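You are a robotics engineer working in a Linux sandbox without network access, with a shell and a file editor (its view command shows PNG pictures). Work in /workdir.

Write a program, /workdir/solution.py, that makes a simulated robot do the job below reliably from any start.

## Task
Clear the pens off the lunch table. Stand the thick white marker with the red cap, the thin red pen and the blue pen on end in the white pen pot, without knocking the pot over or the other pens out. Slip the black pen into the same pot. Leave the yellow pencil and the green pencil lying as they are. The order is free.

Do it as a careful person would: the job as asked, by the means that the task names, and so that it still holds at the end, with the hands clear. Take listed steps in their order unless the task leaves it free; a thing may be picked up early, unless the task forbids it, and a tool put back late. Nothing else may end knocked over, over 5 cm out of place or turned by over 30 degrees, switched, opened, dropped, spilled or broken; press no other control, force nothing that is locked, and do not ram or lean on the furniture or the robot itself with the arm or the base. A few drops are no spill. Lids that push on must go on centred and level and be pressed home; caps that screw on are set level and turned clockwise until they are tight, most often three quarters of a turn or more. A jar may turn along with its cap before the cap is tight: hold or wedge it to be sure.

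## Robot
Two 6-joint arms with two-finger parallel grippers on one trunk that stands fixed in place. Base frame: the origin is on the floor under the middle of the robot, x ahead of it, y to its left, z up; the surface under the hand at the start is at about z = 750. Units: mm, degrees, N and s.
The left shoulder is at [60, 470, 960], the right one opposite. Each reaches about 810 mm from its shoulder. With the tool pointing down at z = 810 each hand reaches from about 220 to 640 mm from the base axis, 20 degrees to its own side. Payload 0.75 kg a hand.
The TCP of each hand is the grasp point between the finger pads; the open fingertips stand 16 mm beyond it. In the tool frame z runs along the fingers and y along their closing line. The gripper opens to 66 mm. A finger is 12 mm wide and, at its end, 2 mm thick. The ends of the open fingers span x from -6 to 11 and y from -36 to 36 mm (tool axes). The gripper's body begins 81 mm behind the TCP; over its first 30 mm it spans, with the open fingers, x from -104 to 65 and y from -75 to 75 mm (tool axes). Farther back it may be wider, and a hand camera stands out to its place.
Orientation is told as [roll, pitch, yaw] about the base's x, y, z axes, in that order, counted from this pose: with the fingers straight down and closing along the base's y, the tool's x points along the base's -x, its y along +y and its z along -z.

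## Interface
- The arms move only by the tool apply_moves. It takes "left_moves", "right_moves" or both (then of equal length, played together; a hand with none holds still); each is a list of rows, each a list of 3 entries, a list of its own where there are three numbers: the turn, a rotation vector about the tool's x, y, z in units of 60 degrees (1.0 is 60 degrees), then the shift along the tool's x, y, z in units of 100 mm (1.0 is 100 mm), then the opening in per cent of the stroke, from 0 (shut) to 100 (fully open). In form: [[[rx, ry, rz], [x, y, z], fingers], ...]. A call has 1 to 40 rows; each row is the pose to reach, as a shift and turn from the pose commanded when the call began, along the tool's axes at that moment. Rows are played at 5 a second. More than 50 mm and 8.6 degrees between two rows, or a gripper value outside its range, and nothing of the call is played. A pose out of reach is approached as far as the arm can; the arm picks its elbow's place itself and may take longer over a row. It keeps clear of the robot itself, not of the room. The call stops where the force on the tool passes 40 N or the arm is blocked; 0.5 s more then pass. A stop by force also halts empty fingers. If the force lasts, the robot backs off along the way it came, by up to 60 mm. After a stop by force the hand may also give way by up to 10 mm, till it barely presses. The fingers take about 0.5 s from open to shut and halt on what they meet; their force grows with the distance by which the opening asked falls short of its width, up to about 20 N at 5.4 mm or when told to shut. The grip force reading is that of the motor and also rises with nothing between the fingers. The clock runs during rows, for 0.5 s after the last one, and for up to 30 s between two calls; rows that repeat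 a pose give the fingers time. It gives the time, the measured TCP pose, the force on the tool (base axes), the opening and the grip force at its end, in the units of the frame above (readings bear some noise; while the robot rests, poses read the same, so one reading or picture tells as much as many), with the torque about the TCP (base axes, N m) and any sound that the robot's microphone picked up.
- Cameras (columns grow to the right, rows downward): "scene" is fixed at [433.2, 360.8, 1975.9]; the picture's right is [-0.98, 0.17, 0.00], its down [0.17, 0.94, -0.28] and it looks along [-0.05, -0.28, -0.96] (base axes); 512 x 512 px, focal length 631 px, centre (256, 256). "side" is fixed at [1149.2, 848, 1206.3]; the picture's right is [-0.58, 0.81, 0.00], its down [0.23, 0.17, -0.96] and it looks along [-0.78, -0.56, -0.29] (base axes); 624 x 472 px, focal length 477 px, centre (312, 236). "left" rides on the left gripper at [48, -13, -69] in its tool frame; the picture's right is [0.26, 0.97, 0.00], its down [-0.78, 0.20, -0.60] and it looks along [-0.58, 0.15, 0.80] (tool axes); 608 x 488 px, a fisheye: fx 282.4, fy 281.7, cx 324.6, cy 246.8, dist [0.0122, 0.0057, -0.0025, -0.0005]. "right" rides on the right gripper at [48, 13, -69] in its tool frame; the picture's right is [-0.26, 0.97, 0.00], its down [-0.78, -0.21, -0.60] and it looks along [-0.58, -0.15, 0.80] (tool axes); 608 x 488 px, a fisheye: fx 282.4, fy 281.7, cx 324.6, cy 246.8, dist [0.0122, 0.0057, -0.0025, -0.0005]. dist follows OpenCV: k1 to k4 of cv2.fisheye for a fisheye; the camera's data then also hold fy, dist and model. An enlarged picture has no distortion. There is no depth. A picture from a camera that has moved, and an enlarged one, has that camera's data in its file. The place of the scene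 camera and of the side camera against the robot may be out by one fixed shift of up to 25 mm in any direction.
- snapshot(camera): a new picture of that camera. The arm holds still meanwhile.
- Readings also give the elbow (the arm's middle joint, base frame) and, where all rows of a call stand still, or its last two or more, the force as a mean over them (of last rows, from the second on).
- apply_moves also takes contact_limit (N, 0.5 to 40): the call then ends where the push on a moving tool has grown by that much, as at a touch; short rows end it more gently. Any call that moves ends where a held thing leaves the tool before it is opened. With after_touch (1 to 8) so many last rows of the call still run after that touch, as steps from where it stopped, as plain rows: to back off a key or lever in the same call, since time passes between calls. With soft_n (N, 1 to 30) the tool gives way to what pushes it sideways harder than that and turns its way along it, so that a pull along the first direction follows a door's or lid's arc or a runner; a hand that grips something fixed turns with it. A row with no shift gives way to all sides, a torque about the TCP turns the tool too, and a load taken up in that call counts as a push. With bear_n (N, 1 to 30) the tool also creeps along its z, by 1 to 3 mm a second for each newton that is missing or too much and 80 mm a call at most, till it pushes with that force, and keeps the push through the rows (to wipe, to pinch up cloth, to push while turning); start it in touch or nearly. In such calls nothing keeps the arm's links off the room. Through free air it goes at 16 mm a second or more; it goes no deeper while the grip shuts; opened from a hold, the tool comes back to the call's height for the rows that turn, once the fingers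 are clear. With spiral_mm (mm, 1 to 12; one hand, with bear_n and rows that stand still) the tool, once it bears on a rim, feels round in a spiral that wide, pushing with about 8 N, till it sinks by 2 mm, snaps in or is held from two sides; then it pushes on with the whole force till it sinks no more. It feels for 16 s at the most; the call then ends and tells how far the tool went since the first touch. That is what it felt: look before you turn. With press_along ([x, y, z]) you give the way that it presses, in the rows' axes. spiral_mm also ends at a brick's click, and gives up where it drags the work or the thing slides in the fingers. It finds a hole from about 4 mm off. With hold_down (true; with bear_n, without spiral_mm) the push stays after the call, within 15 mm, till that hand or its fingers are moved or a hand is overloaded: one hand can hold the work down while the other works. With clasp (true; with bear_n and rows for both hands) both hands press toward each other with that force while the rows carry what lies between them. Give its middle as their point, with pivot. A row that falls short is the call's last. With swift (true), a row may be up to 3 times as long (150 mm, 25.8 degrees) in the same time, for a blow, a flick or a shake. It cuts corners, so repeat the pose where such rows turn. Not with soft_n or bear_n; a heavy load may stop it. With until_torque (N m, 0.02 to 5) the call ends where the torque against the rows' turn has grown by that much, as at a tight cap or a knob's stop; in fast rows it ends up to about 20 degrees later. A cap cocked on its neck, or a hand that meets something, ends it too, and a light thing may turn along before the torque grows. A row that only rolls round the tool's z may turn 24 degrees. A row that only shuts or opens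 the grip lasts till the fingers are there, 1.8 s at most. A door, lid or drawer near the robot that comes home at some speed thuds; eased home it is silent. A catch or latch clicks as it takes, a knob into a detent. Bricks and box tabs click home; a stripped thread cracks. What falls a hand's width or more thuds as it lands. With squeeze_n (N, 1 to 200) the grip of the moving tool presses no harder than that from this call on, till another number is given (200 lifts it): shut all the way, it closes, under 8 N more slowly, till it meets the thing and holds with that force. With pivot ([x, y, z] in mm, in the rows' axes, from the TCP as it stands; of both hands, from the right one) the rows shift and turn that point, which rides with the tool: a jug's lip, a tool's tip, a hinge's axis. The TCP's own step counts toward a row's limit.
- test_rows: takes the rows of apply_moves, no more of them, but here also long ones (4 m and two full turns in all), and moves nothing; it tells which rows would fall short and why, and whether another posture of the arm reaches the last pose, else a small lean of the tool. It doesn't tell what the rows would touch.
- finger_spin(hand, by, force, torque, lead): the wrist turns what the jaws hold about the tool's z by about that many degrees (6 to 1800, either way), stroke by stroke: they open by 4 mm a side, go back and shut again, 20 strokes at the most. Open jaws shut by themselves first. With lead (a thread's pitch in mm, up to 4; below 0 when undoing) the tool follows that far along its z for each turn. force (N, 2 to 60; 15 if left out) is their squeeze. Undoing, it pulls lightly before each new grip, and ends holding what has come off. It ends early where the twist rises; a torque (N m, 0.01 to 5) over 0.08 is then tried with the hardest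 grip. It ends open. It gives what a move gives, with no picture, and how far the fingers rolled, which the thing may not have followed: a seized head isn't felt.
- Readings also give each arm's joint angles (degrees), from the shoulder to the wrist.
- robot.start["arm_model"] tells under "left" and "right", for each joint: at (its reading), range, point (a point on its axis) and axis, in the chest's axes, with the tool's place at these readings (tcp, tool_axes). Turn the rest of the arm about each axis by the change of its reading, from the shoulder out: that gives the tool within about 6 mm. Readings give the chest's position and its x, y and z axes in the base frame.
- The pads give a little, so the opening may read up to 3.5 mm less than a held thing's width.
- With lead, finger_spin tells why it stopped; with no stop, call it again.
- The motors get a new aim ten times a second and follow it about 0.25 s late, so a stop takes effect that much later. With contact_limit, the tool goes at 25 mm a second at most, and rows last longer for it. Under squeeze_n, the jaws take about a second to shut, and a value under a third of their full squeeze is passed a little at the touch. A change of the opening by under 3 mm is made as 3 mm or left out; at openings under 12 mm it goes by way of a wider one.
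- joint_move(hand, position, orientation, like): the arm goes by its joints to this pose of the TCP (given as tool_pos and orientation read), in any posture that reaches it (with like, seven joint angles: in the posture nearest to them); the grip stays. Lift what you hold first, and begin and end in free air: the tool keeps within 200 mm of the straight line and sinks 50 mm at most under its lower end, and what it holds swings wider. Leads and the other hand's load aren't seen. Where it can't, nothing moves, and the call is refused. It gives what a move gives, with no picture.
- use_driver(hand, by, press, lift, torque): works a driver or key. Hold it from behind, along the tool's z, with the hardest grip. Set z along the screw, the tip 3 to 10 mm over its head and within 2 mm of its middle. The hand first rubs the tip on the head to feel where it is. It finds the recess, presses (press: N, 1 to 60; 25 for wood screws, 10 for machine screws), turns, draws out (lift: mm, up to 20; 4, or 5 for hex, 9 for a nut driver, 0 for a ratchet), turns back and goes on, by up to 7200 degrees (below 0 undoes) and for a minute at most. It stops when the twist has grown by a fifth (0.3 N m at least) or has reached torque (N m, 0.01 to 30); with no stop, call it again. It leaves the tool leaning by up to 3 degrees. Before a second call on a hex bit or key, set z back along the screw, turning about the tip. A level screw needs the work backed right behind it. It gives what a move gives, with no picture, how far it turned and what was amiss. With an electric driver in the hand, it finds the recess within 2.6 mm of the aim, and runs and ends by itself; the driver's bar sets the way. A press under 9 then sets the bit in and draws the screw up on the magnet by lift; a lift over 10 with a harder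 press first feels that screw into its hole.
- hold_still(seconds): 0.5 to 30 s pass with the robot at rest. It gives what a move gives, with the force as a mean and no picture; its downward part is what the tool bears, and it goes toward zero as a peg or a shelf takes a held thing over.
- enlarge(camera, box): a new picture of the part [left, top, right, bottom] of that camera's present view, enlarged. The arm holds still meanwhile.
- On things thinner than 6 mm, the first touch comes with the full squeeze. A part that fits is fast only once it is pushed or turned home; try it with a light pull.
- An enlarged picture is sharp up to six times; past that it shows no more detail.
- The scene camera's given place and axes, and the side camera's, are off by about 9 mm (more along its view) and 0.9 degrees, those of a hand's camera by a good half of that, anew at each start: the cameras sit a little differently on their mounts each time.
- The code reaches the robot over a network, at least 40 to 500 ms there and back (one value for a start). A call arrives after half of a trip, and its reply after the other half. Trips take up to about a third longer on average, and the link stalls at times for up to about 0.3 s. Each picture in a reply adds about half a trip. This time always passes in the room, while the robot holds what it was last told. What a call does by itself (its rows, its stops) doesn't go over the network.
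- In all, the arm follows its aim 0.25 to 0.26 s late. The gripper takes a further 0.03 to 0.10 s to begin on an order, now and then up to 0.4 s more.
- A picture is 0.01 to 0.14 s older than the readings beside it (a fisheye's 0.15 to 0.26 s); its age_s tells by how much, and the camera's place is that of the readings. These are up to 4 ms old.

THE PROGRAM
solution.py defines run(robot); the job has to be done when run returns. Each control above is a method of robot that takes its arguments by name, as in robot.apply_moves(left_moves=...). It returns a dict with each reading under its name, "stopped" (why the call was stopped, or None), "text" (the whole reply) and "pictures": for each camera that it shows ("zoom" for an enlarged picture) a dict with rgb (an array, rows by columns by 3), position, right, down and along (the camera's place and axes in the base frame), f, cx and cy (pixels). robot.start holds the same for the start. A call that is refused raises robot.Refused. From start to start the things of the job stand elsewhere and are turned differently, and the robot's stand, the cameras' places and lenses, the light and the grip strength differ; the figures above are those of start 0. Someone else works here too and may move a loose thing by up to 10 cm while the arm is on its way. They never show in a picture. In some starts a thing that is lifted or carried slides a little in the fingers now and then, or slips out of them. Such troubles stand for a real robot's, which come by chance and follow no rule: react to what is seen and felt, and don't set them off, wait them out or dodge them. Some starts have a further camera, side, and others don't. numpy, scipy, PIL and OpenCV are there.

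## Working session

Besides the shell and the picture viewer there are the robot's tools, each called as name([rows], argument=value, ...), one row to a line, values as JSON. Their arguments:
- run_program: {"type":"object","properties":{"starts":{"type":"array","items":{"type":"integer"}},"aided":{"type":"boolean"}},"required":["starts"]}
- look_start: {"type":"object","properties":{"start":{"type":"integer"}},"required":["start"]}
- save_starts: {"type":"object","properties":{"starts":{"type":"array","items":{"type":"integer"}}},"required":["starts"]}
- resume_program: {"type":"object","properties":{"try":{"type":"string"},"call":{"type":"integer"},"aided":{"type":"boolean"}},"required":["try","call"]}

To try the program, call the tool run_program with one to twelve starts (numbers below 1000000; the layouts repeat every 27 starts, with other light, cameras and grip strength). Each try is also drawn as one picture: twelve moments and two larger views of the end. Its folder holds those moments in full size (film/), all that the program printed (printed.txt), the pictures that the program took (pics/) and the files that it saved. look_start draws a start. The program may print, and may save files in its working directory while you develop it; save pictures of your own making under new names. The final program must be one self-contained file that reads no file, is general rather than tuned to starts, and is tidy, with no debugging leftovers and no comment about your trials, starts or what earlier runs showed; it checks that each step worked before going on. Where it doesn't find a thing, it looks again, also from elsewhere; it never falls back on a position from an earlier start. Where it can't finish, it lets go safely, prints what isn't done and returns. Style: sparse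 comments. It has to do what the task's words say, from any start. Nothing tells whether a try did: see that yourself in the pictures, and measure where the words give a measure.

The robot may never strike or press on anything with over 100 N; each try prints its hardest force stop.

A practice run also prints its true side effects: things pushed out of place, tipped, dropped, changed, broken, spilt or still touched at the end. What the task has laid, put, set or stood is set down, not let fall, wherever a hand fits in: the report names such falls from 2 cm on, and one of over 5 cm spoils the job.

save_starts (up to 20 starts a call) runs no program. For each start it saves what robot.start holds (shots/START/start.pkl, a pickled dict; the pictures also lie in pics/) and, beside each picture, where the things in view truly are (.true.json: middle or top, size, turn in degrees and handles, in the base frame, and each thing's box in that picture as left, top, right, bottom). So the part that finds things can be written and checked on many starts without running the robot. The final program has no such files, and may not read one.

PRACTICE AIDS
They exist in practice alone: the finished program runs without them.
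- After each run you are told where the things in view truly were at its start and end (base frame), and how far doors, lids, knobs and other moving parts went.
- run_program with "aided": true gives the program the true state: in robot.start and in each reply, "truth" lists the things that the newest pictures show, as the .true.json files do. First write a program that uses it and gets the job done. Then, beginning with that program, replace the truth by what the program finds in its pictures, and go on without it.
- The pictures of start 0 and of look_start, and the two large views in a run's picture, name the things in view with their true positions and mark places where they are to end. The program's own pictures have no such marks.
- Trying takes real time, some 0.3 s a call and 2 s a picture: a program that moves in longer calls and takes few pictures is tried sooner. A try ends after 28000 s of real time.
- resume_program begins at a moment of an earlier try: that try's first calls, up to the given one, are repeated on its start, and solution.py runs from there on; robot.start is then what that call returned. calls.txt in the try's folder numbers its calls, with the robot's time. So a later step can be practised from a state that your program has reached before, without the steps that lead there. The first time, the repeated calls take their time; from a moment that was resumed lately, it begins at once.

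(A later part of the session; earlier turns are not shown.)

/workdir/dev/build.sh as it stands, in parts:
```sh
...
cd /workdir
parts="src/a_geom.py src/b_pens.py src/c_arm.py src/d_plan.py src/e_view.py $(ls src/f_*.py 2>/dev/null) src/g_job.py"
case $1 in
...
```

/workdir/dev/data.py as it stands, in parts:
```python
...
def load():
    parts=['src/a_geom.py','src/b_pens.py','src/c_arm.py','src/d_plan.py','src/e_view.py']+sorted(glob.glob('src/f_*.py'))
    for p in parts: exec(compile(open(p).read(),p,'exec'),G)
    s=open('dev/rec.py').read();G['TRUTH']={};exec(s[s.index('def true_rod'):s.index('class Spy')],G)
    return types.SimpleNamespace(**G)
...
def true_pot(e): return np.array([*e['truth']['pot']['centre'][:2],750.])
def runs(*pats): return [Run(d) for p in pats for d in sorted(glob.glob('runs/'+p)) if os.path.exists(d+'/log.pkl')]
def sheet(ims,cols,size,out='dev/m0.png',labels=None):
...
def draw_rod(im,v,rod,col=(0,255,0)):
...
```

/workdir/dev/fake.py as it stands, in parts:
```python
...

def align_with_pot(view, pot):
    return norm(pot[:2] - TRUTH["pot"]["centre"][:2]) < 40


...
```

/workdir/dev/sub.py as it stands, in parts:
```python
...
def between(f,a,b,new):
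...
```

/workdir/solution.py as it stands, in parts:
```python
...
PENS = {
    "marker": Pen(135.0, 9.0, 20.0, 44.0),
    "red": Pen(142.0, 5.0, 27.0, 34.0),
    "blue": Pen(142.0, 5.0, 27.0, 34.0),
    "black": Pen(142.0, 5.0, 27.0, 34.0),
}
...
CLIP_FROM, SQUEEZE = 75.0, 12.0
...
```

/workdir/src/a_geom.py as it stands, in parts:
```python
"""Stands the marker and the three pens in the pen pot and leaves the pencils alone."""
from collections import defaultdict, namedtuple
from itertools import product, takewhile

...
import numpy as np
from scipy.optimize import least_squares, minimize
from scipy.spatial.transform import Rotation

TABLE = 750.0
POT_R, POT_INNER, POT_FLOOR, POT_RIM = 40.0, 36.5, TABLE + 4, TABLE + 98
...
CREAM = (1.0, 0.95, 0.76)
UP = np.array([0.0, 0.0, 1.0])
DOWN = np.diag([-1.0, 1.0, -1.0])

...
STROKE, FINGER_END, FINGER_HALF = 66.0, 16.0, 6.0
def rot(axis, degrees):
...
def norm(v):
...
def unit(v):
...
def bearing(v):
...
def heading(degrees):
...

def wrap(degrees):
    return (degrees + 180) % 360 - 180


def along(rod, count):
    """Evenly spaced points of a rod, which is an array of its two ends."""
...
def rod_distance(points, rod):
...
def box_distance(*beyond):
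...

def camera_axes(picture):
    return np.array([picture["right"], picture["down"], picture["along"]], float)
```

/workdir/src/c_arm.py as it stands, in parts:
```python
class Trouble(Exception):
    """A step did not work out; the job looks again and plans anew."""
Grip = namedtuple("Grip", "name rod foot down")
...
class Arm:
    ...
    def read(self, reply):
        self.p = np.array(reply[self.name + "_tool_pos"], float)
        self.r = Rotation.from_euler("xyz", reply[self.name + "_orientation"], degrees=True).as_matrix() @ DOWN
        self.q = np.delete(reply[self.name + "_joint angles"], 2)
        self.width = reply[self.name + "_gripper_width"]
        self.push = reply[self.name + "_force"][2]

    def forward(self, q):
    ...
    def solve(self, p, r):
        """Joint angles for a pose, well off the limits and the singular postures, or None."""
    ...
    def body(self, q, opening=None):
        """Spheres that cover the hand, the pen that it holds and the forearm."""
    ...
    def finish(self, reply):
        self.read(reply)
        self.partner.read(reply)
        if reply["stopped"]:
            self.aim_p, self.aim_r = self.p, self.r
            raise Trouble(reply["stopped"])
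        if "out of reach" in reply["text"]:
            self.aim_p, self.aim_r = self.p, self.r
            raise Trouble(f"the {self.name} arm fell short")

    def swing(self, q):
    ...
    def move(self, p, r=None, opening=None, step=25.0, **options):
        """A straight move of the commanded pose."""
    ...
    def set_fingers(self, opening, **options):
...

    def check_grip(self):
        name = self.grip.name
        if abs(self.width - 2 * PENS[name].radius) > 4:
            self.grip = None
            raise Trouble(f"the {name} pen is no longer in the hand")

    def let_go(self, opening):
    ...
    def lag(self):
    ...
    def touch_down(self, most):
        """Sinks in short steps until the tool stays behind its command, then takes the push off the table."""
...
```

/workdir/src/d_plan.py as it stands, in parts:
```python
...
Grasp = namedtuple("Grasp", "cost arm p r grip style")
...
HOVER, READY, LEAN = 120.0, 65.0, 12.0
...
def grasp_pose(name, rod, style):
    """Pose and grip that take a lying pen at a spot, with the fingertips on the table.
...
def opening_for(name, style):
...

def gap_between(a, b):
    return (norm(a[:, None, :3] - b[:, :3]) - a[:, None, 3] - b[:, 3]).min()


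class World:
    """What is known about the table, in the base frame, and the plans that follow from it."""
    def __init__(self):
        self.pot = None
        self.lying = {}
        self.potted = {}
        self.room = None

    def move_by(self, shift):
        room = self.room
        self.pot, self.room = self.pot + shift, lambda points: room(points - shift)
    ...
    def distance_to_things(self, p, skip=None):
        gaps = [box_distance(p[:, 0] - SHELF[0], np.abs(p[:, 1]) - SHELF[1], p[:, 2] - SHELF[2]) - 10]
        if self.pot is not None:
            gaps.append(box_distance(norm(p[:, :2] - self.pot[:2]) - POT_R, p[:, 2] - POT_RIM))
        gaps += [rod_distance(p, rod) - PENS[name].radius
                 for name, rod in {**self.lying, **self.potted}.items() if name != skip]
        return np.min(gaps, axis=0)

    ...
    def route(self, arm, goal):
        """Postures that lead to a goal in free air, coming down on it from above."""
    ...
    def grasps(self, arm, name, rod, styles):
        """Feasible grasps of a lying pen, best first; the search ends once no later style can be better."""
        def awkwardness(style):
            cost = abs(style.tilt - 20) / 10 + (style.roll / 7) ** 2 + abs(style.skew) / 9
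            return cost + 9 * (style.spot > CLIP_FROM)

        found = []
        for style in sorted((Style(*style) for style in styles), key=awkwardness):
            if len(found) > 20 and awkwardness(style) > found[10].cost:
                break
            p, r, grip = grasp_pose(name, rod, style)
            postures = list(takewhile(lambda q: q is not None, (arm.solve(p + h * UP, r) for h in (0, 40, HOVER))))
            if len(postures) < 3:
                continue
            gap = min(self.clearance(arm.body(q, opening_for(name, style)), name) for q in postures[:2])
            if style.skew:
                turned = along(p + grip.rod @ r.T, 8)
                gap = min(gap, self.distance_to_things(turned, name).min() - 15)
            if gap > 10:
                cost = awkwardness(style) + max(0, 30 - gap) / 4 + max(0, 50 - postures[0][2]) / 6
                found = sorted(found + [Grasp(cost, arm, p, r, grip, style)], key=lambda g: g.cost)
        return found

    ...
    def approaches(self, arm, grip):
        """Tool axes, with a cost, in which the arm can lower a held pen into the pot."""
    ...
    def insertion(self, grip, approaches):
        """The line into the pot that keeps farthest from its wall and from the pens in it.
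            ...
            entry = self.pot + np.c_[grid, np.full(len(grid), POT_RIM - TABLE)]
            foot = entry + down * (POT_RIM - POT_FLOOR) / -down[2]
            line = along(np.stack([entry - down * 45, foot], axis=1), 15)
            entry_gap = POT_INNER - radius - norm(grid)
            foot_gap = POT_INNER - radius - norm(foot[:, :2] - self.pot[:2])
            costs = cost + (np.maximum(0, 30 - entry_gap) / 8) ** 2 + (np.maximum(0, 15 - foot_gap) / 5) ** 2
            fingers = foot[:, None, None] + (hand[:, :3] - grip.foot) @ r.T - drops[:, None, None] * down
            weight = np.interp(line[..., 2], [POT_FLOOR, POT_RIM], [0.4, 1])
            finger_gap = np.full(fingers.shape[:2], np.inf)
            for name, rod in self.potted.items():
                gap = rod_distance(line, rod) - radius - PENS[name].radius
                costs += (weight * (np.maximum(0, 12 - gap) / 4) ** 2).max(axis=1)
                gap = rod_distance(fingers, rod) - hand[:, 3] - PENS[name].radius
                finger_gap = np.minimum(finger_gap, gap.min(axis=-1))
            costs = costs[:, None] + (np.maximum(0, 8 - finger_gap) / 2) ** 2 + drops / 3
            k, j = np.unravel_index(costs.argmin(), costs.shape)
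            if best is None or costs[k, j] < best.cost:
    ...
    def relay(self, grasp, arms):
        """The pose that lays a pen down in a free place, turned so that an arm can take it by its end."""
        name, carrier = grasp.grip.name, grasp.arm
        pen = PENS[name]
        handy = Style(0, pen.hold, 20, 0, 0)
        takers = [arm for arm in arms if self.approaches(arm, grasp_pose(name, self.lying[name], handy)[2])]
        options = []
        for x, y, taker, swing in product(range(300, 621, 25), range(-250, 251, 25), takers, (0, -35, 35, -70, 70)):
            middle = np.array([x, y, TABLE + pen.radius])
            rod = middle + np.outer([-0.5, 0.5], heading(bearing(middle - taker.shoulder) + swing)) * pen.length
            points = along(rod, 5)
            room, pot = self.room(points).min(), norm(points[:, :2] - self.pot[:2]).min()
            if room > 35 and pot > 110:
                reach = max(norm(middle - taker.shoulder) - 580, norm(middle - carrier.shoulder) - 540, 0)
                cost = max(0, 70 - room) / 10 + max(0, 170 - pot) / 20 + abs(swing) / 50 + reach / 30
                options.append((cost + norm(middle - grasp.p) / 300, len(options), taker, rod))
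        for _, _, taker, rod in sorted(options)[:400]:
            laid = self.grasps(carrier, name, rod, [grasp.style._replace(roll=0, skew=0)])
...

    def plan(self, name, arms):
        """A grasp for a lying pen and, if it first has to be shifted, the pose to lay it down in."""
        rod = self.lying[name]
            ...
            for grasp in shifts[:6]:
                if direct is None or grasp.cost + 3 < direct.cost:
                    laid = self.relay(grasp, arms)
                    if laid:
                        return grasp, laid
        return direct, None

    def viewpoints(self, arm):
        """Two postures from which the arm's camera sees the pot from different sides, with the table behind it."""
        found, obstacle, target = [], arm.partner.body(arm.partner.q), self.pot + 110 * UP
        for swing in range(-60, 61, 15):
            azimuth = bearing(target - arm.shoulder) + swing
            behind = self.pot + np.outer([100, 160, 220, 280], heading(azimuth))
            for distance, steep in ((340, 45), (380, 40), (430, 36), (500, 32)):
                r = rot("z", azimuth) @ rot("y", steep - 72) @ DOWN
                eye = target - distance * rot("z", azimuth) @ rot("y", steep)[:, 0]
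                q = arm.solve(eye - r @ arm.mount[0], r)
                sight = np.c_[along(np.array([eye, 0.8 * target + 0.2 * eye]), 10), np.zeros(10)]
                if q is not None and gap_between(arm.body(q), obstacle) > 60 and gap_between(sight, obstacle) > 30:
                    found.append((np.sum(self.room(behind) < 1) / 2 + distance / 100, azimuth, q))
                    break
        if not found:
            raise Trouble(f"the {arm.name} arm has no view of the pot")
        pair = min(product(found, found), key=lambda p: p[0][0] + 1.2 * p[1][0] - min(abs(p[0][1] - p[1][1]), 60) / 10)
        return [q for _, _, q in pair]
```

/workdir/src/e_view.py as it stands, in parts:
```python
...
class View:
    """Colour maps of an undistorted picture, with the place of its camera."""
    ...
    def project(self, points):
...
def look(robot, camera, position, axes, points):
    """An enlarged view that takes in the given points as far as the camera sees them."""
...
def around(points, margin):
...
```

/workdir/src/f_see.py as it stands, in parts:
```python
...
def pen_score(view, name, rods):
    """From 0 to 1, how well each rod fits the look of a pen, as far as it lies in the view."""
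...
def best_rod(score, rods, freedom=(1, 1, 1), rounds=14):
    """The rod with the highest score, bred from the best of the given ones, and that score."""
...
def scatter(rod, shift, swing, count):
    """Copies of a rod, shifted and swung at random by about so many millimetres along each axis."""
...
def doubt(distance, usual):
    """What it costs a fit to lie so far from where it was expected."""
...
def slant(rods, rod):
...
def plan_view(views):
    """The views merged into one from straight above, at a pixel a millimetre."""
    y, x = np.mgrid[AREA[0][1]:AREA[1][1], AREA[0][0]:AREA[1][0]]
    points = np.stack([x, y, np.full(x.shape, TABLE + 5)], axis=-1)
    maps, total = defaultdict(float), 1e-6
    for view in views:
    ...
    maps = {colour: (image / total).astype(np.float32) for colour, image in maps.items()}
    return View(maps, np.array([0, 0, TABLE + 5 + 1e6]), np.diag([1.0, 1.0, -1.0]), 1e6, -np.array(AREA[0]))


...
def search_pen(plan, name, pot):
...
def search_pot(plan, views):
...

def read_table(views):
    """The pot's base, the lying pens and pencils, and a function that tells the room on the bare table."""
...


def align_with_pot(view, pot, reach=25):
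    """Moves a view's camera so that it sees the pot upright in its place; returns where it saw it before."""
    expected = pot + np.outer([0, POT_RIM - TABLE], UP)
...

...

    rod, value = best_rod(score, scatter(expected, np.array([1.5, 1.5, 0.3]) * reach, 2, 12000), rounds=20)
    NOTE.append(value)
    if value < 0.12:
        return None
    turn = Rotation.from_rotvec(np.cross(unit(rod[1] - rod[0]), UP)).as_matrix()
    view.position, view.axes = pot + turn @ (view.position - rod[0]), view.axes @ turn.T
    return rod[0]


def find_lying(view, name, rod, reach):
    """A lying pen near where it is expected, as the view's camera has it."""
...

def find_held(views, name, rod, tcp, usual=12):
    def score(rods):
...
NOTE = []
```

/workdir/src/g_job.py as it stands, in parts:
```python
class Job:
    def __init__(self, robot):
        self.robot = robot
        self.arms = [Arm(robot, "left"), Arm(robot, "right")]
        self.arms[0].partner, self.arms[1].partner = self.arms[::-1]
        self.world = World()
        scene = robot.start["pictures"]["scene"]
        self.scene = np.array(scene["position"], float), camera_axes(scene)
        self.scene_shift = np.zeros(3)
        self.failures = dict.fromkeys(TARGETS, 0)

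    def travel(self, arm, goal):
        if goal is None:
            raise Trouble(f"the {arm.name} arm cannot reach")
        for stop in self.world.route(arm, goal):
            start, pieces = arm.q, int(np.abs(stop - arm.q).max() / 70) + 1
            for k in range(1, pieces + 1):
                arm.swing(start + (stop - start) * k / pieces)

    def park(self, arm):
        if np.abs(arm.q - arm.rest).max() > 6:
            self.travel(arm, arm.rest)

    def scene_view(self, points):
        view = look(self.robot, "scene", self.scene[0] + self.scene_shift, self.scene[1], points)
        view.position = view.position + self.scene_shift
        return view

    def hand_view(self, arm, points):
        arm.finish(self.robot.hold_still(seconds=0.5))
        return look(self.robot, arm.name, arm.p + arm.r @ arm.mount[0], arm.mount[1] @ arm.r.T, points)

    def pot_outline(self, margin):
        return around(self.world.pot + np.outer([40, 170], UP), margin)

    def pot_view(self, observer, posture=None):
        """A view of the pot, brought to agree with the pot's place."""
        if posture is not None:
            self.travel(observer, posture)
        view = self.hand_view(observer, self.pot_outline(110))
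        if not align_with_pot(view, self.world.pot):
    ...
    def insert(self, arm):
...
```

View /workdir/dev/m0.png

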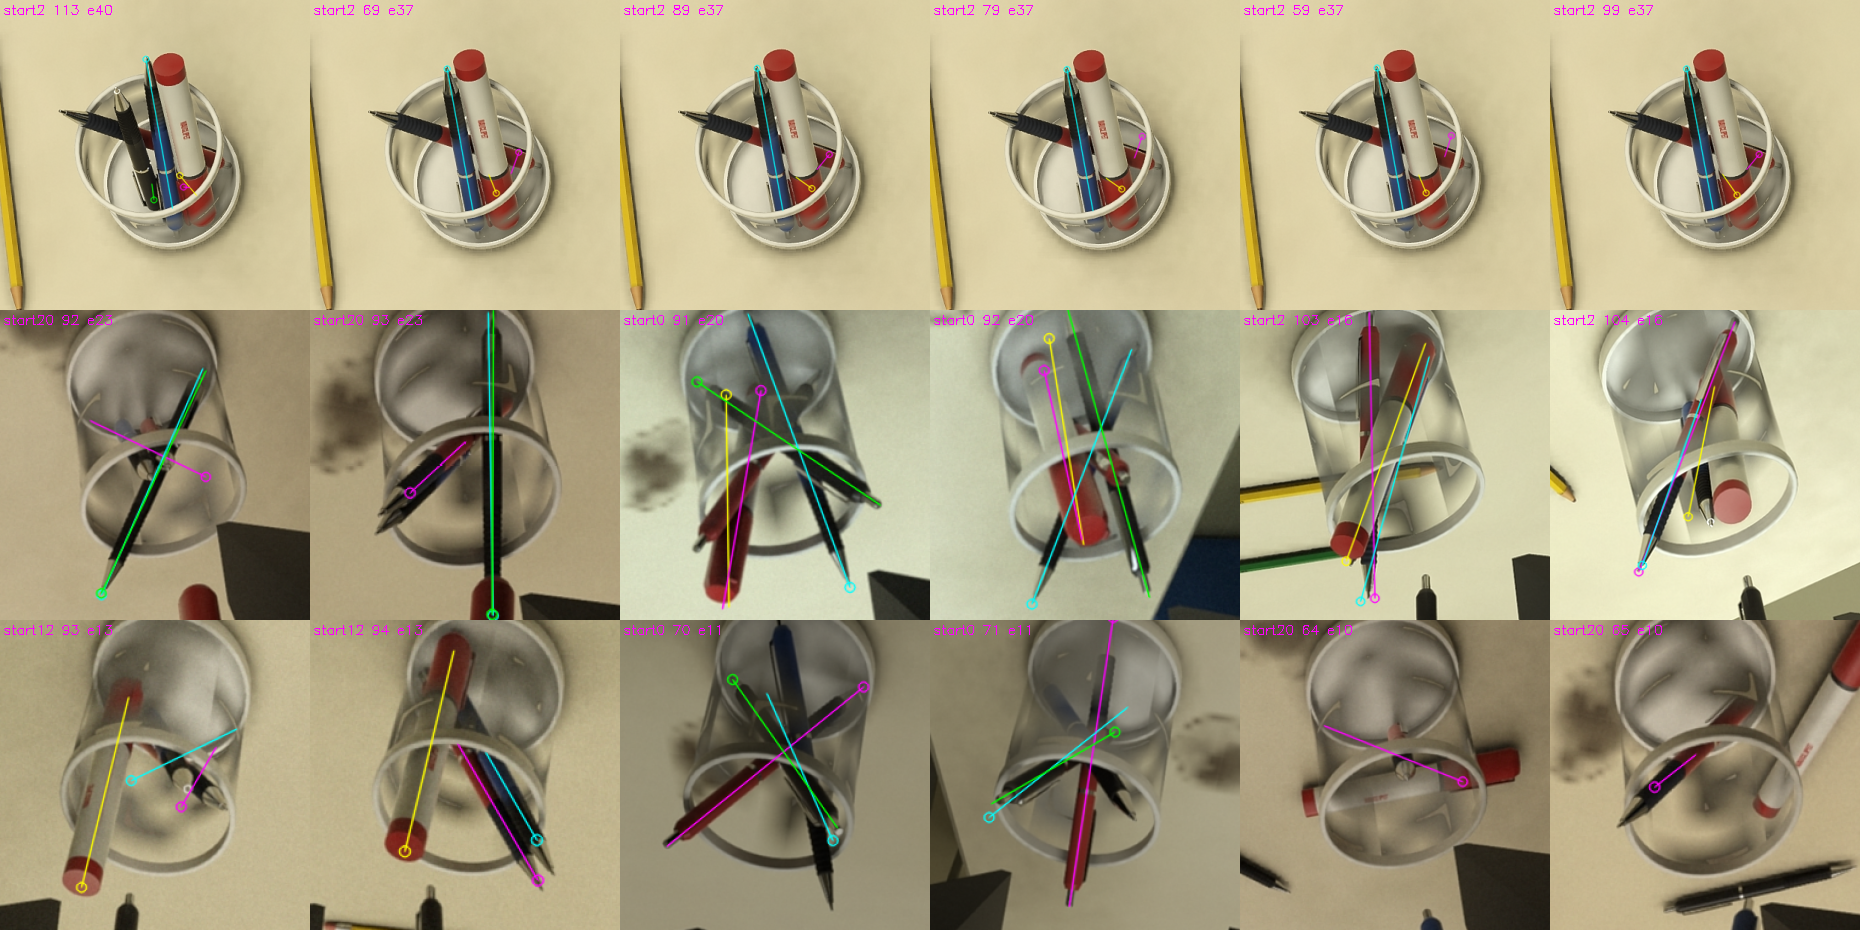

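```bash
cd /workdir && python - <<'E'
import sys;sys.path.insert(0,'dev');from sub import *
between('src/f_see.py','def find_potted','NOTE = []','''def standing_pen(views, name, pot):
    """The best fit of a pen that stands in the pot, either way up, and its score."""
    pen, random = PENS[name], np.random.default_rng(0)
    free = POT_INNER - pen.radius + 3
    foot, entry = pot + free * random.uniform(0, 1, (2, 10000, 1)) ** 0.3 * heading(random.uniform(0, 360, (2, 10000)))
    foot, entry = foot + (POT_FLOOR - TABLE) * UP, entry + (POT_RIM - TABLE) * UP
    rods = np.stack([foot + pen.length * unit(entry - foot), foot], axis=1)

    def score(rods):
        low, high = np.take_along_axis(rods, np.argsort(rods[:, :, 2:], axis=1), axis=1).transpose(1, 0, 2)
        entry = low + (high - low) * (POT_RIM - low[:, 2:]) / np.maximum(high[:, 2:] - low[:, 2:], 1)
        outside = np.maximum(norm((low - pot)[:, :2]) - free - 4, 0) + np.maximum(norm((entry - pot)[:, :2]) - free, 0)
        fits = [(pen_score(view, name, rods) - 0.1) * norm(np.cross(unit(high - low), unit(low - view.position))) ** 0.7
                for view in views]
        return np.mean(fits, axis=0) - doubt(low[:, 2] - POT_FLOOR + 1, 4) - outside / 30

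    return best_rod(score, np.concatenate([rods, rods[:, ::-1]]))


def without_pen(view, name, rod):
    """A copy of a view with the colours of a pen taken out, so that they do not count for another one."""
    pen, maps = PENS[name], {colour: image.copy() for colour, image in view.maps.items()}
    width = int(2 * (pen.radius + 1) * view.f / norm(rod.mean(axis=0) - view.position))
    for start, end, colour in pen.bands:
        a, b = view.project(rod[0] + np.outer([start, end], unit(rod[1] - rod[0]))).round().astype(int).tolist()
        for image in (maps[colour], maps["dark"]):
            cv2.line(image, a, b, 0, width)
    return View(maps, view.position, view.axes, view.f, view.centre)


def find_potted(views, names, pot):
    found = {}
    for name in names:
        rod, value = standing_pen(views, name, pot)
        NOTE.append(value)
        if value > -1:
            found[name] = rod
            views = [without_pen(view, name, rod) for view in views]
    return found


''')
E
cat > dev/t_potted.py <<'E'
import sys;sys.path.insert(0,'dev');from data import *
ims={1:[],3:[]};T=[]
for r in runs(*sys.argv[1:]):
    print(r.name);cache={};done=set();top=None;last=None
    for e in r.log:
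        if e['kind']=='align_with_pot':
            k,pot=e['arguments'][:2];v=r.view(k);pot=np.array(pot);cache[k['view']]=v
        if e['kind']=='find_potted':
            ks=e['arguments'][0];key=tuple(k['view'] for k in ks)
            if key in done: continue
            done.add(key);V=[cache[k] for k in key]
            if len(V)==1: top=V[0]
            elif r.name.startswith('008'): continue
            elif len(V)==2: V=[top]+V
            state=(len(V),str([np.round(np.array(e['truth'][n]['centre'])/3) for n in S.TARGETS if 800>e['truth'][n]['centre'][2]>790 or 800<e['truth'][n]['centre'][2]<850]))
            if state==last: continue
            last=state
            for v in V: S.align_with_pot(v,pot,25)
            I=[v.rgb.copy() for v in V];s=f'  {len(V)}v';worst=0
            inside=[n for n in S.TARGETS if e['truth'][n]['foot_top_z'][1]>790 and e['truth'][n]['foot_top_z'][0]<800]
            names=inside+[n for n in S.TARGETS if n not in inside]
            S.NOTE.clear();t0=time.time();F=S.find_potted(V,names,pot);T.append(time.time()-t0)
            for name,val in zip(names,S.NOTE):
                t=e['truth'][name];f=F.get(name)
                if name in inside:
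                    c=np.array(t['centre'])+pot-true_pot(e);err=np.linalg.norm(f.mean(0)-c) if f is not None else 99;worst=max(worst,err)
                    s+=f' | {name} {val:.2f} e{err:.0f}'
                else: s+=f' | ({name[:3]} {val:.2f})'
                if f is not None and name in inside:
                    for im,v in zip(I,V): draw_rod(im,v,f,dict(marker=(255,255,0),red=(255,0,255),blue=(0,255,255),black=(0,255,0))[name])
            print(s)
            for im,v in zip(I,V):
                c=v.project(pot+[0,0,70]).astype(int);w=int(v.f*95/np.linalg.norm(pot-v.position));im=np.pad(im,((w,w),(w,w),(0,0)))[max(c[1],0):c[1]+2*w,max(c[0],0):c[0]+2*w]
                ims[len(V)].append((-worst,im,f'{r.name[4:]} {v.ordinal} e{worst:.0f}'))
for k in ims: ims[k].sort(key=lambda x:x[0])
print(np.mean(T));pick=ims[1][:6]+ims[3][:12]
sheet([i[1] for i in pick],6,310,labels=[i[2] for i in pick])
E
python dev/t_potted.py '009*'
```

```text
009_start12
  1v | blue 0.32 e3 | (mar 0.01) | (red -0.00) | (bla -0.00)
  3v | blue 0.17 e2 | (mar -0.02) | (red -0.02) | (bla -0.04)
  1v | red 0.63 e1 | blue 0.41 e1 | (mar 0.01) | (bla -0.00)
  3v | red 0.54 e2 | blue 0.30 e2 | (mar 0.02) | (bla -0.03)
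  1v | marker 0.20 e21 | red 0.54 e2 | blue 0.31 e1 | (bla -0.00)
  3v | marker 0.14 e2 | red 0.29 e2 | blue 0.16 e2 | (bla -0.03)
  1v | marker 0.20 e21 | red 0.44 e1 | blue 0.28 e2 | black 0.35 e16
009_start2
  1v | red 0.67 e3 | (mar 0.00) | (blu 0.00) | (bla -0.00)
  3v | red 0.48 e2 | (mar -0.01) | (blu -0.05) | (bla -0.05)
  1v | marker 0.22 e14 | red 0.43 e1 | (blu -0.00) | (bla -0.00)
  3v | marker 0.17 e2 | red 0.38 e2 | (blu -0.05) | (bla -0.04)
  1v | marker 0.30 e5 | red 0.35 e1 | blue 0.48 e8 | (bla 0.03)
  3v | marker 0.20 e3 | red 0.24 e2 | blue 0.13 e10 | (bla -0.03)
  1v | marker 0.28 e7 | red 0.23 e2 | blue 0.44 e3 | black 0.38 e2
009_start20
  1v | red 0.36 e2 | (mar 0.04) | (blu -0.00) | (bla -0.00)
  3v | red 0.21 e0 | (mar -0.01) | (blu -0.03) | (bla -0.02)
  1v | red 0.33 e1 | blue 0.24 e2 | (mar 0.05) | (bla -0.00)
  3v | red 0.17 e1 | blue 0.07 e3 | (mar -0.01) | (bla -0.02)
  1v | red 0.30 e2 | blue 0.27 e2 | black 0.38 e11 | (mar 0.04)
  3v | red 0.18 e2 | blue 0.12 e20 | black 0.06 e3 | (mar 0.00)
  1v | marker 0.19 e14 | red 0.15 e2 | blue 0.19 e2 | black 0.29 e15
009_start6
  1v | marker 0.23 e11 | (red 0.13) | (blu -0.00) | (bla -0.00)
  3v | marker 0.20 e4 | (red -0.01) | (blu -0.03) | (bla -0.04)
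  1v | marker 0.23 e12 | blue 0.21 e1 | (red 0.07) | (bla 0.00)
  3v | marker 0.15 e3 | blue 0.31 e3 | (red -0.03) | (bla -0.04)
  1v | marker 0.22 e11 | red 0.17 e32 | blue 0.09 e18 | (bla 0.08)
  3v | marker 0.15 e5 | red 0.15 e2 | blue 0.13 e4 | (bla -0.03)
  1v | marker 0.22 e11 | red 0.19 e34 | blue 0.13 e8 | black 0.23 e20
1.7510548744882857
```

View /workdir/dev/m0.png

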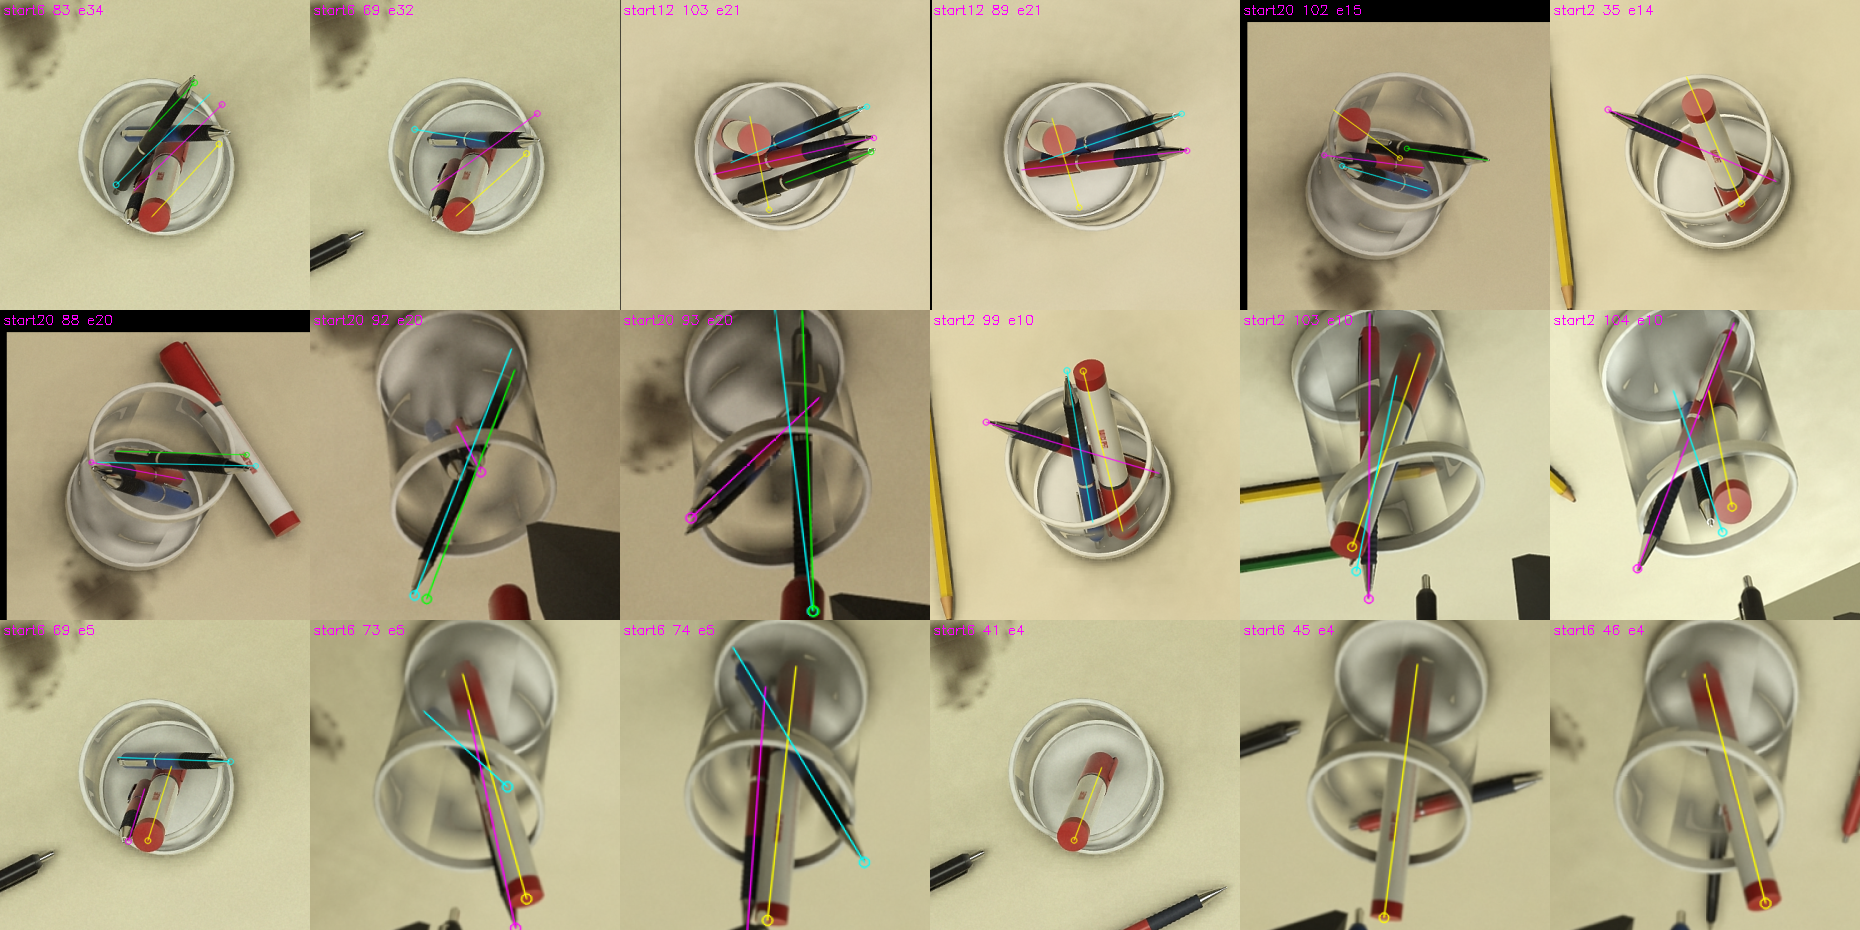

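```bash
cd /workdir && python - <<'E'
import sys;sys.path.insert(0,'dev');from sub import *
sub('src/a_geom.py',
('from collections import defaultdict, namedtuple\n','from collections import Counter, defaultdict, namedtuple\nfrom contextlib import suppress\n'),
('from scipy.optimize import least_squares, minimize\n',''),
('UP = np.array([0.0, 0.0, 1.0])\n','UP, FLAT = np.array([0.0, 0.0, 1.0]), np.array([1.0, 1.0, 0.0])\n'),
('''def wrap(degrees):
    return (degrees + 180) % 360 - 180


''',''),
('''def camera_axes''','''def distance_to_pot(points, pot):
    return box_distance(norm(points[..., :2] - pot[:2]) - POT_R, points[..., 2] - POT_RIM)


def camera_axes'''))

sub('src/c_arm.py',
('''        self.push = reply[self.name + "_force"][2]
''',''),
('''        self.read(reply)
        self.partner.read(reply)
        if reply["stopped"]:
            self.aim_p, self.aim_r = self.p, self.r
            raise Trouble(reply["stopped"])
        if "out of reach" in reply["text"]:
            self.aim_p, self.aim_r = self.p, self.r
            raise Trouble(f"the {self.name} arm fell short")
''','''        """Takes in a reply, and makes sure that the move went through and that no pen was lost."""
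        trouble = reply["stopped"] or ("out of reach" in reply["text"] and f"the {self.name} arm fell short")
        self.read(reply)
        self.partner.read(reply)
        if trouble:
            self.aim_p, self.aim_r = self.p, self.r
        for arm in (self, self.partner):
            if arm.grip and not arm.holds(arm.grip.name):
                trouble, arm.grip = f"the {arm.grip.name} pen is no longer in the hand", None
        if trouble:
            raise Trouble(trouble)
'''),
('''    def check_grip(self):
        name = self.grip.name
        if abs(self.width - 2 * PENS[name].radius) > 4:
            self.grip = None
            raise Trouble(f"the {name} pen is no longer in the hand")
''','''    def open_wide(self):
        if self.opening < STROKE:
            self.set_fingers(STROKE)

    def holds(self, name):
        return abs(self.width - 2 * PENS[name].radius) < 4

    def held_rod(self):
        return self.p + self.grip.rod @ self.r.T

    def foot(self):
        return self.p + self.r @ self.grip.foot
'''))

sub('src/d_plan.py',
('''        self.room = None

    def move_by''','''        self.room = None
        self.tried = Counter()

    def move_by'''),
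('box_distance(norm(p[:, :2] - self.pot[:2]) - POT_R, p[:, 2] - POT_RIM)','distance_to_pot(p, self.pot)'),
('''                found = sorted(found + [Grasp(''','''                cost += self.tried[name, arm.name, style]
                found = sorted(found + [Grasp('''),
('finger_gap = np.full(fingers.shape[:2], np.inf)','finger_gap = (distance_to_pot(fingers, self.pot) - hand[:, 3]).min(axis=-1)'),
('''        takers = [arm for arm in arms if self.approaches(arm, grasp_pose(name, self.lying[name], handy)[2])]
''','''        grip = grasp_pose(name, np.outer([0, pen.length], heading(0)), handy)[2]
        takers = [arm for arm in arms if self.approaches(arm, grip)]
'''),
('''        """A grasp for a lying pen and, if it first has to be shifted, the pose to lay it down in."""''',
 '''        """A grasp for a lying pen, or None, and whether the pen can go from it straight into the pot."""'''),
('''                if direct is None or grasp.cost + 3 < direct.cost:
                    laid = self.relay(grasp, arms)
                    if laid:
                        return grasp, laid
        return direct, None
''','''                if (direct is None or grasp.cost + 3 < direct.cost) and self.relay(grasp, arms):
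                    return grasp, False
        return direct, True
'''))
between('src/d_plan.py','    def viewpoints',None,'''    def viewpoints(self, arm):
        """Two postures from which the arm's camera sees the pot, and what is over it, from different sides."""
        found, obstacle = [], arm.partner.body(arm.partner.q)
        low, target, high = self.pot + np.outer([50, 110, 210], UP)
        for swing in range(-60, 61, 15):
            azimuth = bearing(target - arm.shoulder) + swing
            behind = self.pot + np.outer([100, 160, 220, 280], heading(azimuth))
            for distance, steep in ((340, 45), (380, 40), (430, 36), (500, 32)):
                q, eye = camera_posture(arm, target, azimuth, distance, steep)
                if q is None or gap_between(arm.body(q, STROKE), obstacle) < 60:
                    continue
                sights = np.vstack([along(np.array([eye, 0.85 * end + 0.15 * eye]), 12) for end in (low, high)])
                hidden = max(0, 20 - gap_between(np.c_[sights, np.zeros(len(sights))], obstacle)) / 3
                found.append((hidden + np.sum(self.room(behind) < 1) / 2 + distance / 100, azimuth, q))
        if not found:
            raise Trouble(f"the {arm.name} arm has no view of the pot")
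        pair = min(product(found, found), key=lambda p: p[0][0] + 1.2 * p[1][0] - min(abs(p[0][1] - p[1][1]), 60) / 10)
        return [q for _, _, q in pair]


''')
sub('src/d_plan.py',('def gap_between','''def camera_posture(arm, target, azimuth, distance, steep):
    """A posture, or None, that shows a target just clear of the fingers, and the camera's place in it."""
    roll = bearing([FINGER_END - arm.mount[0][2], -arm.mount[0][1]])
    r = rot("z", azimuth) @ rot("y", steep - 80) @ DOWN @ rot("x", roll)
    eye = target - distance * rot("z", azimuth) @ rot("y", steep)[:, 0]
    return arm.solve(eye - r @ arm.mount[0], r), eye


def gap_between'''))

sub('src/f_see.py',
('''    """The views merged into one from straight above, at a pixel a millimetre."""''',
 '''    """The views merged into one from straight above, at a pixel a millimetre.

    Its map "top" is the table top, and "room" the distance to anything but bare table.
    """'''),
('''    return View(maps, np.array([0, 0, TABLE + 5 + 1e6])''','''    bare = (cv2.blur(maps["table"], (3, 3)) > 0.5).astype(np.uint8)
    maps["room"] = cv2.distanceTransform(np.pad(bare, 1), cv2.DIST_L2, 5)[1:-1, 1:-1].copy()
    maps["top"] = np.zeros(bare.shape, np.float32)
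    outlines = cv2.findContours(bare, cv2.RETR_EXTERNAL, cv2.CHAIN_APPROX_SIMPLE)[0]
    if outlines:
        cv2.fillConvexPoly(maps["top"], cv2.convexHull(max(outlines, key=cv2.contourArea)), 1)
    return View(maps, np.array([0, 0, TABLE + 5 + 1e6])'''),
('''    """Moves a view's camera so that it sees the pot upright in its place; returns where it saw it before."""''',
 '''    """Moves a view's camera so that it sees the pot upright in its place; False if it does not show the pot."""'''),
('def align_with_pot(view, pot, reach=25):','def align_with_pot(view, pot):'),
('np.array([1.5, 1.5, 0.3]) * reach','np.array([38, 38, 8])'),
('''    if value < 0.12:
        return None
''','''    if value < 0.2:
        return False
'''),
('''    return rod[0]


def find_lying''','''    return True


def find_lying'''),
('''    for name in names:
        rod, value = standing_pen(views, name, pot)
        NOTE.append(value)
        if value > -1:''','''    for name in sorted(names, key=lambda name: -standing_pen(views, name, pot)[1]):
        rod, value = standing_pen(views, name, pot)
        NOTE.append(value)
        if value > 0.04:'''))
between('src/f_see.py','def read_table','def align_with_pot','''def search_pens(plan, names, pot):
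    found = {name: search_pen(plan, name, pot) for name in names}
    return {name: rod for name, rod in found.items() if rod is not None}


''')
between('src/f_see.py','def find_held','def standing_pen','''def find_held(views, name, rod):
    """A pen in the hand, near where it is expected, that shows in every view."""
    def score(rods):
        cost = doubt(norm((rods - rod).mean(axis=1)), 12) + doubt(slant(rods, rod), 5)
        return np.mean([pen_score(view, name, rods) for view in views], axis=0) - cost

    found, _ = best_rod(score, scatter(rod, 24, 12, 24000), rounds=20)
    NOTE.extend(pen_score(view, name, found[None])[0] for view in views)
    return found if all(pen_score(view, name, found[None])[0] > 0.15 for view in views) else None


''')
open('src/g_job.py','w').write('''class Job:
    def __init__(self, robot):
        self.robot = robot
        self.arms = [Arm(robot, "left"), Arm(robot, "right")]
        self.arms[0].partner, self.arms[1].partner = self.arms[::-1]
        self.world = World()
        scene = robot.start["pictures"]["scene"]
        self.scene_place, self.scene_axes = np.array(scene["position"], float), camera_axes(scene)
        self.scene_shift = np.zeros(3)
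        self.sighting = None
        self.grasp, self.chances = None, 0
        self.failures = Counter()

    def holder(self):
        return next((arm for arm in self.arms if arm.grip), None)

    def unplaced(self):
        return [name for name in TARGETS if name not in self.world.potted]

    def travel(self, arm, goal):
        if goal is None:
            raise Trouble(f"the {arm.name} arm cannot reach")
        for stop in self.world.route(arm, goal):
            start, pieces = arm.q, int(np.abs(stop - arm.q).max() / 70) + 1
            for k in range(1, pieces + 1):
                arm.swing(start + (stop - start) * k / pieces)

    def rise(self, arm):
        """Takes a low hand straight up, or draws its pen back out of the pot."""
        if arm.opening == 0 and not arm.grip:
            arm.set_fingers(34)
        way, height = UP, TABLE + HOVER - 30 - arm.p[2]
        if self.world.pot is not None and norm((arm.p - self.world.pot) * FLAT) < 90 and arm.p[2] > POT_RIM:
            height = POT_RIM + READY - (arm.foot() if arm.grip else arm.p - 30 * UP)[2]
            if arm.grip and arm.foot()[2] < arm.p[2] - 80:
                way = -arm.r @ arm.grip.down
        if height > 10:
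            arm.move(arm.p + (height + 25) * way, step=12)

    def withdraw(self):
        for arm in 2 * sorted(self.arms, key=lambda arm: abs(arm.p[1])):
            with suppress(Trouble):
                self.rise(arm)
                if np.abs(arm.q - arm.rest).max() > 8:
                    self.travel(arm, arm.rest)

    def scene_view(self, points):
        view = look(self.robot, "scene", self.scene_place + self.scene_shift, self.scene_axes, points)
        view.position = view.position + self.scene_shift
        return view

    def hand_view(self, arm, points):
        arm.finish(self.robot.hold_still(seconds=0.5))
        return look(self.robot, arm.name, arm.p + arm.r @ arm.mount[0], arm.mount[1] @ arm.r.T, points)

    def aligned(self, view):
        if not align_with_pot(view, self.world.pot):
            raise Trouble("the pot is not where it was seen")
        return view

    def pot_view(self, observer):
        return self.aligned(self.hand_view(observer, around(self.world.pot + np.outer([40, 190], UP), 110)))

    def pot_views(self, observer):
        views = []
        observer.open_wide()
        for posture in self.world.viewpoints(observer):
            self.travel(observer, posture)
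            views.append(self.pot_view(observer))
        return views

    def sweep(self):
        """Views of the whole table from the cameras on the hands."""
        for arm in self.arms:
            if not arm.grip:
                for x, y in ((420, 430), (680, 380), (680, 90), (400, 110)):
                    target = np.array([x, -arm.sign * y, TABLE])
                    with suppress(Trouble):
                        arm.open_wide()
                        self.travel(arm, camera_posture(arm, target, bearing(target - arm.shoulder), 420, 62)[0])
                        yield self.hand_view(arm, around(target, 240))
                self.withdraw()

    def recalibrate(self, shift):
        self.scene_shift = self.scene_shift + shift
        self.world.move_by(shift)

    def survey(self):
        """Finds the pot and the things that lie on the table, and then the pens that stand in the pot."""
        world, holder = self.world, self.holder()
        self.withdraw()
        corners = 220 * heading(np.arange(0, 360, 45.0))
        tiles = [self.scene_view([x, y, TABLE] + corners) for x, y in product((380, 660), (-280, 50, 380))]
        plan = plan_view(tiles)
        pot = search_pot(plan, tiles)
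        if pot is None:
            pots = (search_pot(plan_view([view]), [view]) for view in self.sweep())
            pot = next((pot for pot in pots if pot is not None), None)
            self.withdraw()
            if pot is None:
                raise Trouble("the pot was not seen")
        if world.pot is not None:
            world.move_by(pot - world.pot)
        names = [name for name in PENS if not (holder and name == holder.grip.name)]
        world.pot, world.lying, world.room = pot, search_pens(plan, names, pot), lambda points: plan.at("room", points)

        # A pen that has not moved in this view, though the hand found it elsewhere, shows the scene camera's error.
        if self.sighting:
            (name, seen, shift), self.sighting = self.sighting, None
            if name in world.lying and norm(world.lying[name] - seen).max() < 8:
                self.recalibrate(shift)

        absent = [name for name in TARGETS if name in names and name not in world.lying]
        world.potted = {name: rod for name, rod in world.potted.items() if name in absent}
        if absent:
            top = self.scene_view(around(world.pot + 80 * UP, 110))
            observer = holder.partner if holder else min(self.arms, key=lambda arm: norm(arm.shoulder - world.pot))
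            views = ([top] if align_with_pot(top, world.pot) else []) + self.pot_views(observer)
            world.potted = find_potted(views, absent, world.pot)
            self.withdraw()

    def look_elsewhere(self):
        world = self.world
        for view in self.sweep():
            world.lying.update(search_pens(plan_view([view]), self.unplaced(), world.pot))
            if any(name in world.lying for name in TARGETS):
                break
        self.withdraw()

    def check_pot_stays(self):
        pot = self.world.pot
        floor = pot + np.array([12, 28])[:, None, None] * heading(np.arange(0, 360, 20.0))
        if self.scene_view(around(pot, 200)).at("table", floor).mean() > 0.45:
            raise Trouble("the pot has been moved")

    def pick(self, grasp):
        arm, name, style, world = grasp.arm, grasp.grip.name, grasp.style, self.world
        seen = rod = world.lying[name]
        arm.open_wide()
        self.travel(arm, arm.solve(grasp.p + HOVER * UP, grasp.r))
        for height, reach in ((55, 70), (22, 25), (8, 14)):
            if height > 10 and norm(grasp.p - world.pot) < 200:
                self.check_pot_stays()
            rod = find_lying(self.hand_view(arm, around(rod, reach + 10)), name, rod, reach)
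            if rod is None:
                raise Trouble(f"the {name} pen is not where it was seen")
            shift = (rod - seen).mean(axis=0) * FLAT
            self.sighting = name, seen, shift
            p, r, grip = grasp_pose(name, rod * FLAT + rod[:, 2].mean() * UP, style)
            if norm(shift) > 25 or slant(rod[None] * FLAT, seen)[0] > 16 or arm.solve(p, r) is None:
                raise Trouble(f"the {name} pen lies too far from where it was expected")
            arm.move(p + height * UP, r, opening=STROKE if height > 30 else opening_for(name, style))
        self.sighting = None
        self.recalibrate(shift)
        arm.touch_down(36)
        arm.set_fingers(2 * PENS[name].radius + 8, squeeze_n=10)
        if style.roll:
            arm.touch_down(28)
        arm.set_fingers(0, squeeze_n=10 if style.spot > CLIP_FROM else 20)
        if not arm.holds(name):
            raise Trouble(f"the grip missed the {name} pen")
        arm.grip, self.grasp = grip, grasp._replace(p=p, r=r)
        del world.lying[name]
        arm.move(p + HOVER * UP, step=15)

    def lay(self, arm):
        """Lays the held pen in a handy place, or else back where it came from."""
        laid = self.world.relay(self.grasp, self.arms) or self.grasp
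        self.travel(arm, arm.solve(laid.p + HOVER * UP, laid.r))
        arm.move(laid.p + 12 * UP)
        arm.touch_down(40)
        arm.let_go(opening_for(laid.grip.name, laid.style))
        arm.move(laid.p + HOVER * UP)

    def see_held(self, arm, views):
        rod = find_held(views, arm.grip.name, arm.held_rod())
        if rod is None:
            raise Trouble(f"the {arm.grip.name} pen was not seen in the hand")
        return rod

    def measure_grip(self, arm):
        """Measures the held pen against the pot. It can slide and turn in the fingers; the rest is the pot's offset."""
        rod, points = self.see_held(arm, self.pot_views(arm.partner)), along(arm.held_rod(), 150)
        spot, low = points[norm(points - arm.p).argmin()], rod[:, 2].argmin()
        down = unit(rod[low] - rod[1 - low])
        shift = spot - rod[low] - down * (spot[2] - rod[low, 2]) / min(down[2], -0.5)
        self.world.move_by(shift * FLAT)
        held = (rod + shift * FLAT - arm.p) @ arm.r
        arm.grip = Grip(arm.grip.name, held, held[low], down @ arm.r)
        if -down[2] < np.cos(np.radians(LEAN + 12)):
            raise Trouble(f"the {arm.grip.name} pen has turned in the fingers")

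    def insert(self, arm):
        world, name = self.world, arm.grip.name
        plan = world.insertion(arm.grip, world.approaches(arm, arm.grip))
        if plan is None:
            raise Trouble(f"the {arm.name} arm cannot reach the pot")
        self.travel(arm, arm.solve(world.pot + (POT_RIM - TABLE + READY) * UP - plan.r @ arm.grip.foot, plan.r))
        self.measure_grip(arm)
        plan = world.insertion(arm.grip, [(0, arm.r)])
        if norm(arm.foot() - arm.p) < POT_RIM - POT_FLOOR - 20:
            raise Trouble(f"the {name} pen is held too low")
        down, slack = plan.r @ arm.grip.down, np.zeros(3)

        def line(height):
            return world.pot + plan.foot + down * (height - POT_FLOOR) / down[2]

        def lower(height, step):
            arm.move(line(height) + slack - plan.r @ arm.grip.foot, step=step)

        for height, step in ((POT_RIM + 54, 15), (POT_RIM + 36, 8), (POT_RIM + 15, 8)):
            lower(height, step)
            slack = np.clip(slack + 0.8 * (line(height) - arm.foot()) * FLAT, -10, 10)
        view = self.pot_view(arm.partner)
        foot = min(self.see_held(arm, [view]), key=lambda end: end[2])
        if norm(np.cross(foot - arm.foot(), unit(foot - view.position))) > 14:
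            raise Trouble(f"the {name} pen is not over its place in the pot")
        for height in np.linspace(POT_RIM, POT_FLOOR + plan.drop + 2, 9):
            lower(height, 6)
            if arm.lag() > 5:
                arm.move(arm.aim_p + arm.lag() * UP)
                break
        NOTE.append(("release", name, plan.cost, plan.drop, arm.lag(), slack, arm.foot() - world.pot, plan.foot))
        if arm.foot()[2] > POT_FLOOR + 40:
            raise Trouble(f"the {name} pen met something in the pot")
        world.potted[name] = arm.held_rod()
        arm.let_go(2 * PENS[name].radius + RELEASE)
        arm.move(arm.aim_p + 80 * UP, step=15)
        arm.move(arm.aim_p + 40 * UP - 40 * plan.r[:, 2])

    def deliver(self, arm):
        self.chances -= 1
        if self.chances < 0:
            self.lay(arm)
        else:
            self.insert(arm)

    def take_next(self):
        """Picks up a pen: first those beside the pot, while little stands out of it, then the thick marker."""
        world = self.world

        def urgency(name):
            return self.failures[name] // 3, rod_distance(world.pot, world.lying[name]) > 125, name != "marker"

        for name in sorted((name for name in TARGETS if name in world.lying), key=urgency):
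            grasp, direct = world.plan(name, self.arms)
            if grasp:
                self.failures[name] += 1
                self.chances = 3 if direct else 0
                NOTE.append(("plan", name, grasp.arm.name, tuple(grasp.style), direct, grasp.cost))
                self.pick(grasp)
                return
        raise Trouble("no pen can be reached")

    def work(self):
        """One round of the job; False once there is nothing more to do."""
        self.survey()
        if not self.unplaced():
            return False
        if not self.holder():
            if not any(name in self.world.lying for name in TARGETS):
                self.look_elsewhere()
            if not any(name in self.world.lying for name in TARGETS):
                return False
            self.take_next()
        self.deliver(self.holder())
        return True

    def run(self):
        for _ in range(24):
            try:
                if not self.work():
                    break
            except Trouble as trouble:
                print(f"Looking again: {trouble}.")
        if self.holder():
            self.withdraw()
            with suppress(Trouble):
                self.lay(self.holder())
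        self.withdraw()
        if self.unplaced():
            print("Not done. Not seen standing in the pot: " + ", ".join(self.unplaced()) + ".")
        else:
            print("The marker and the three pens stand in the pot.")


def run(robot):
    Job(robot).run()
''')
E
```

```text
(no output)
```

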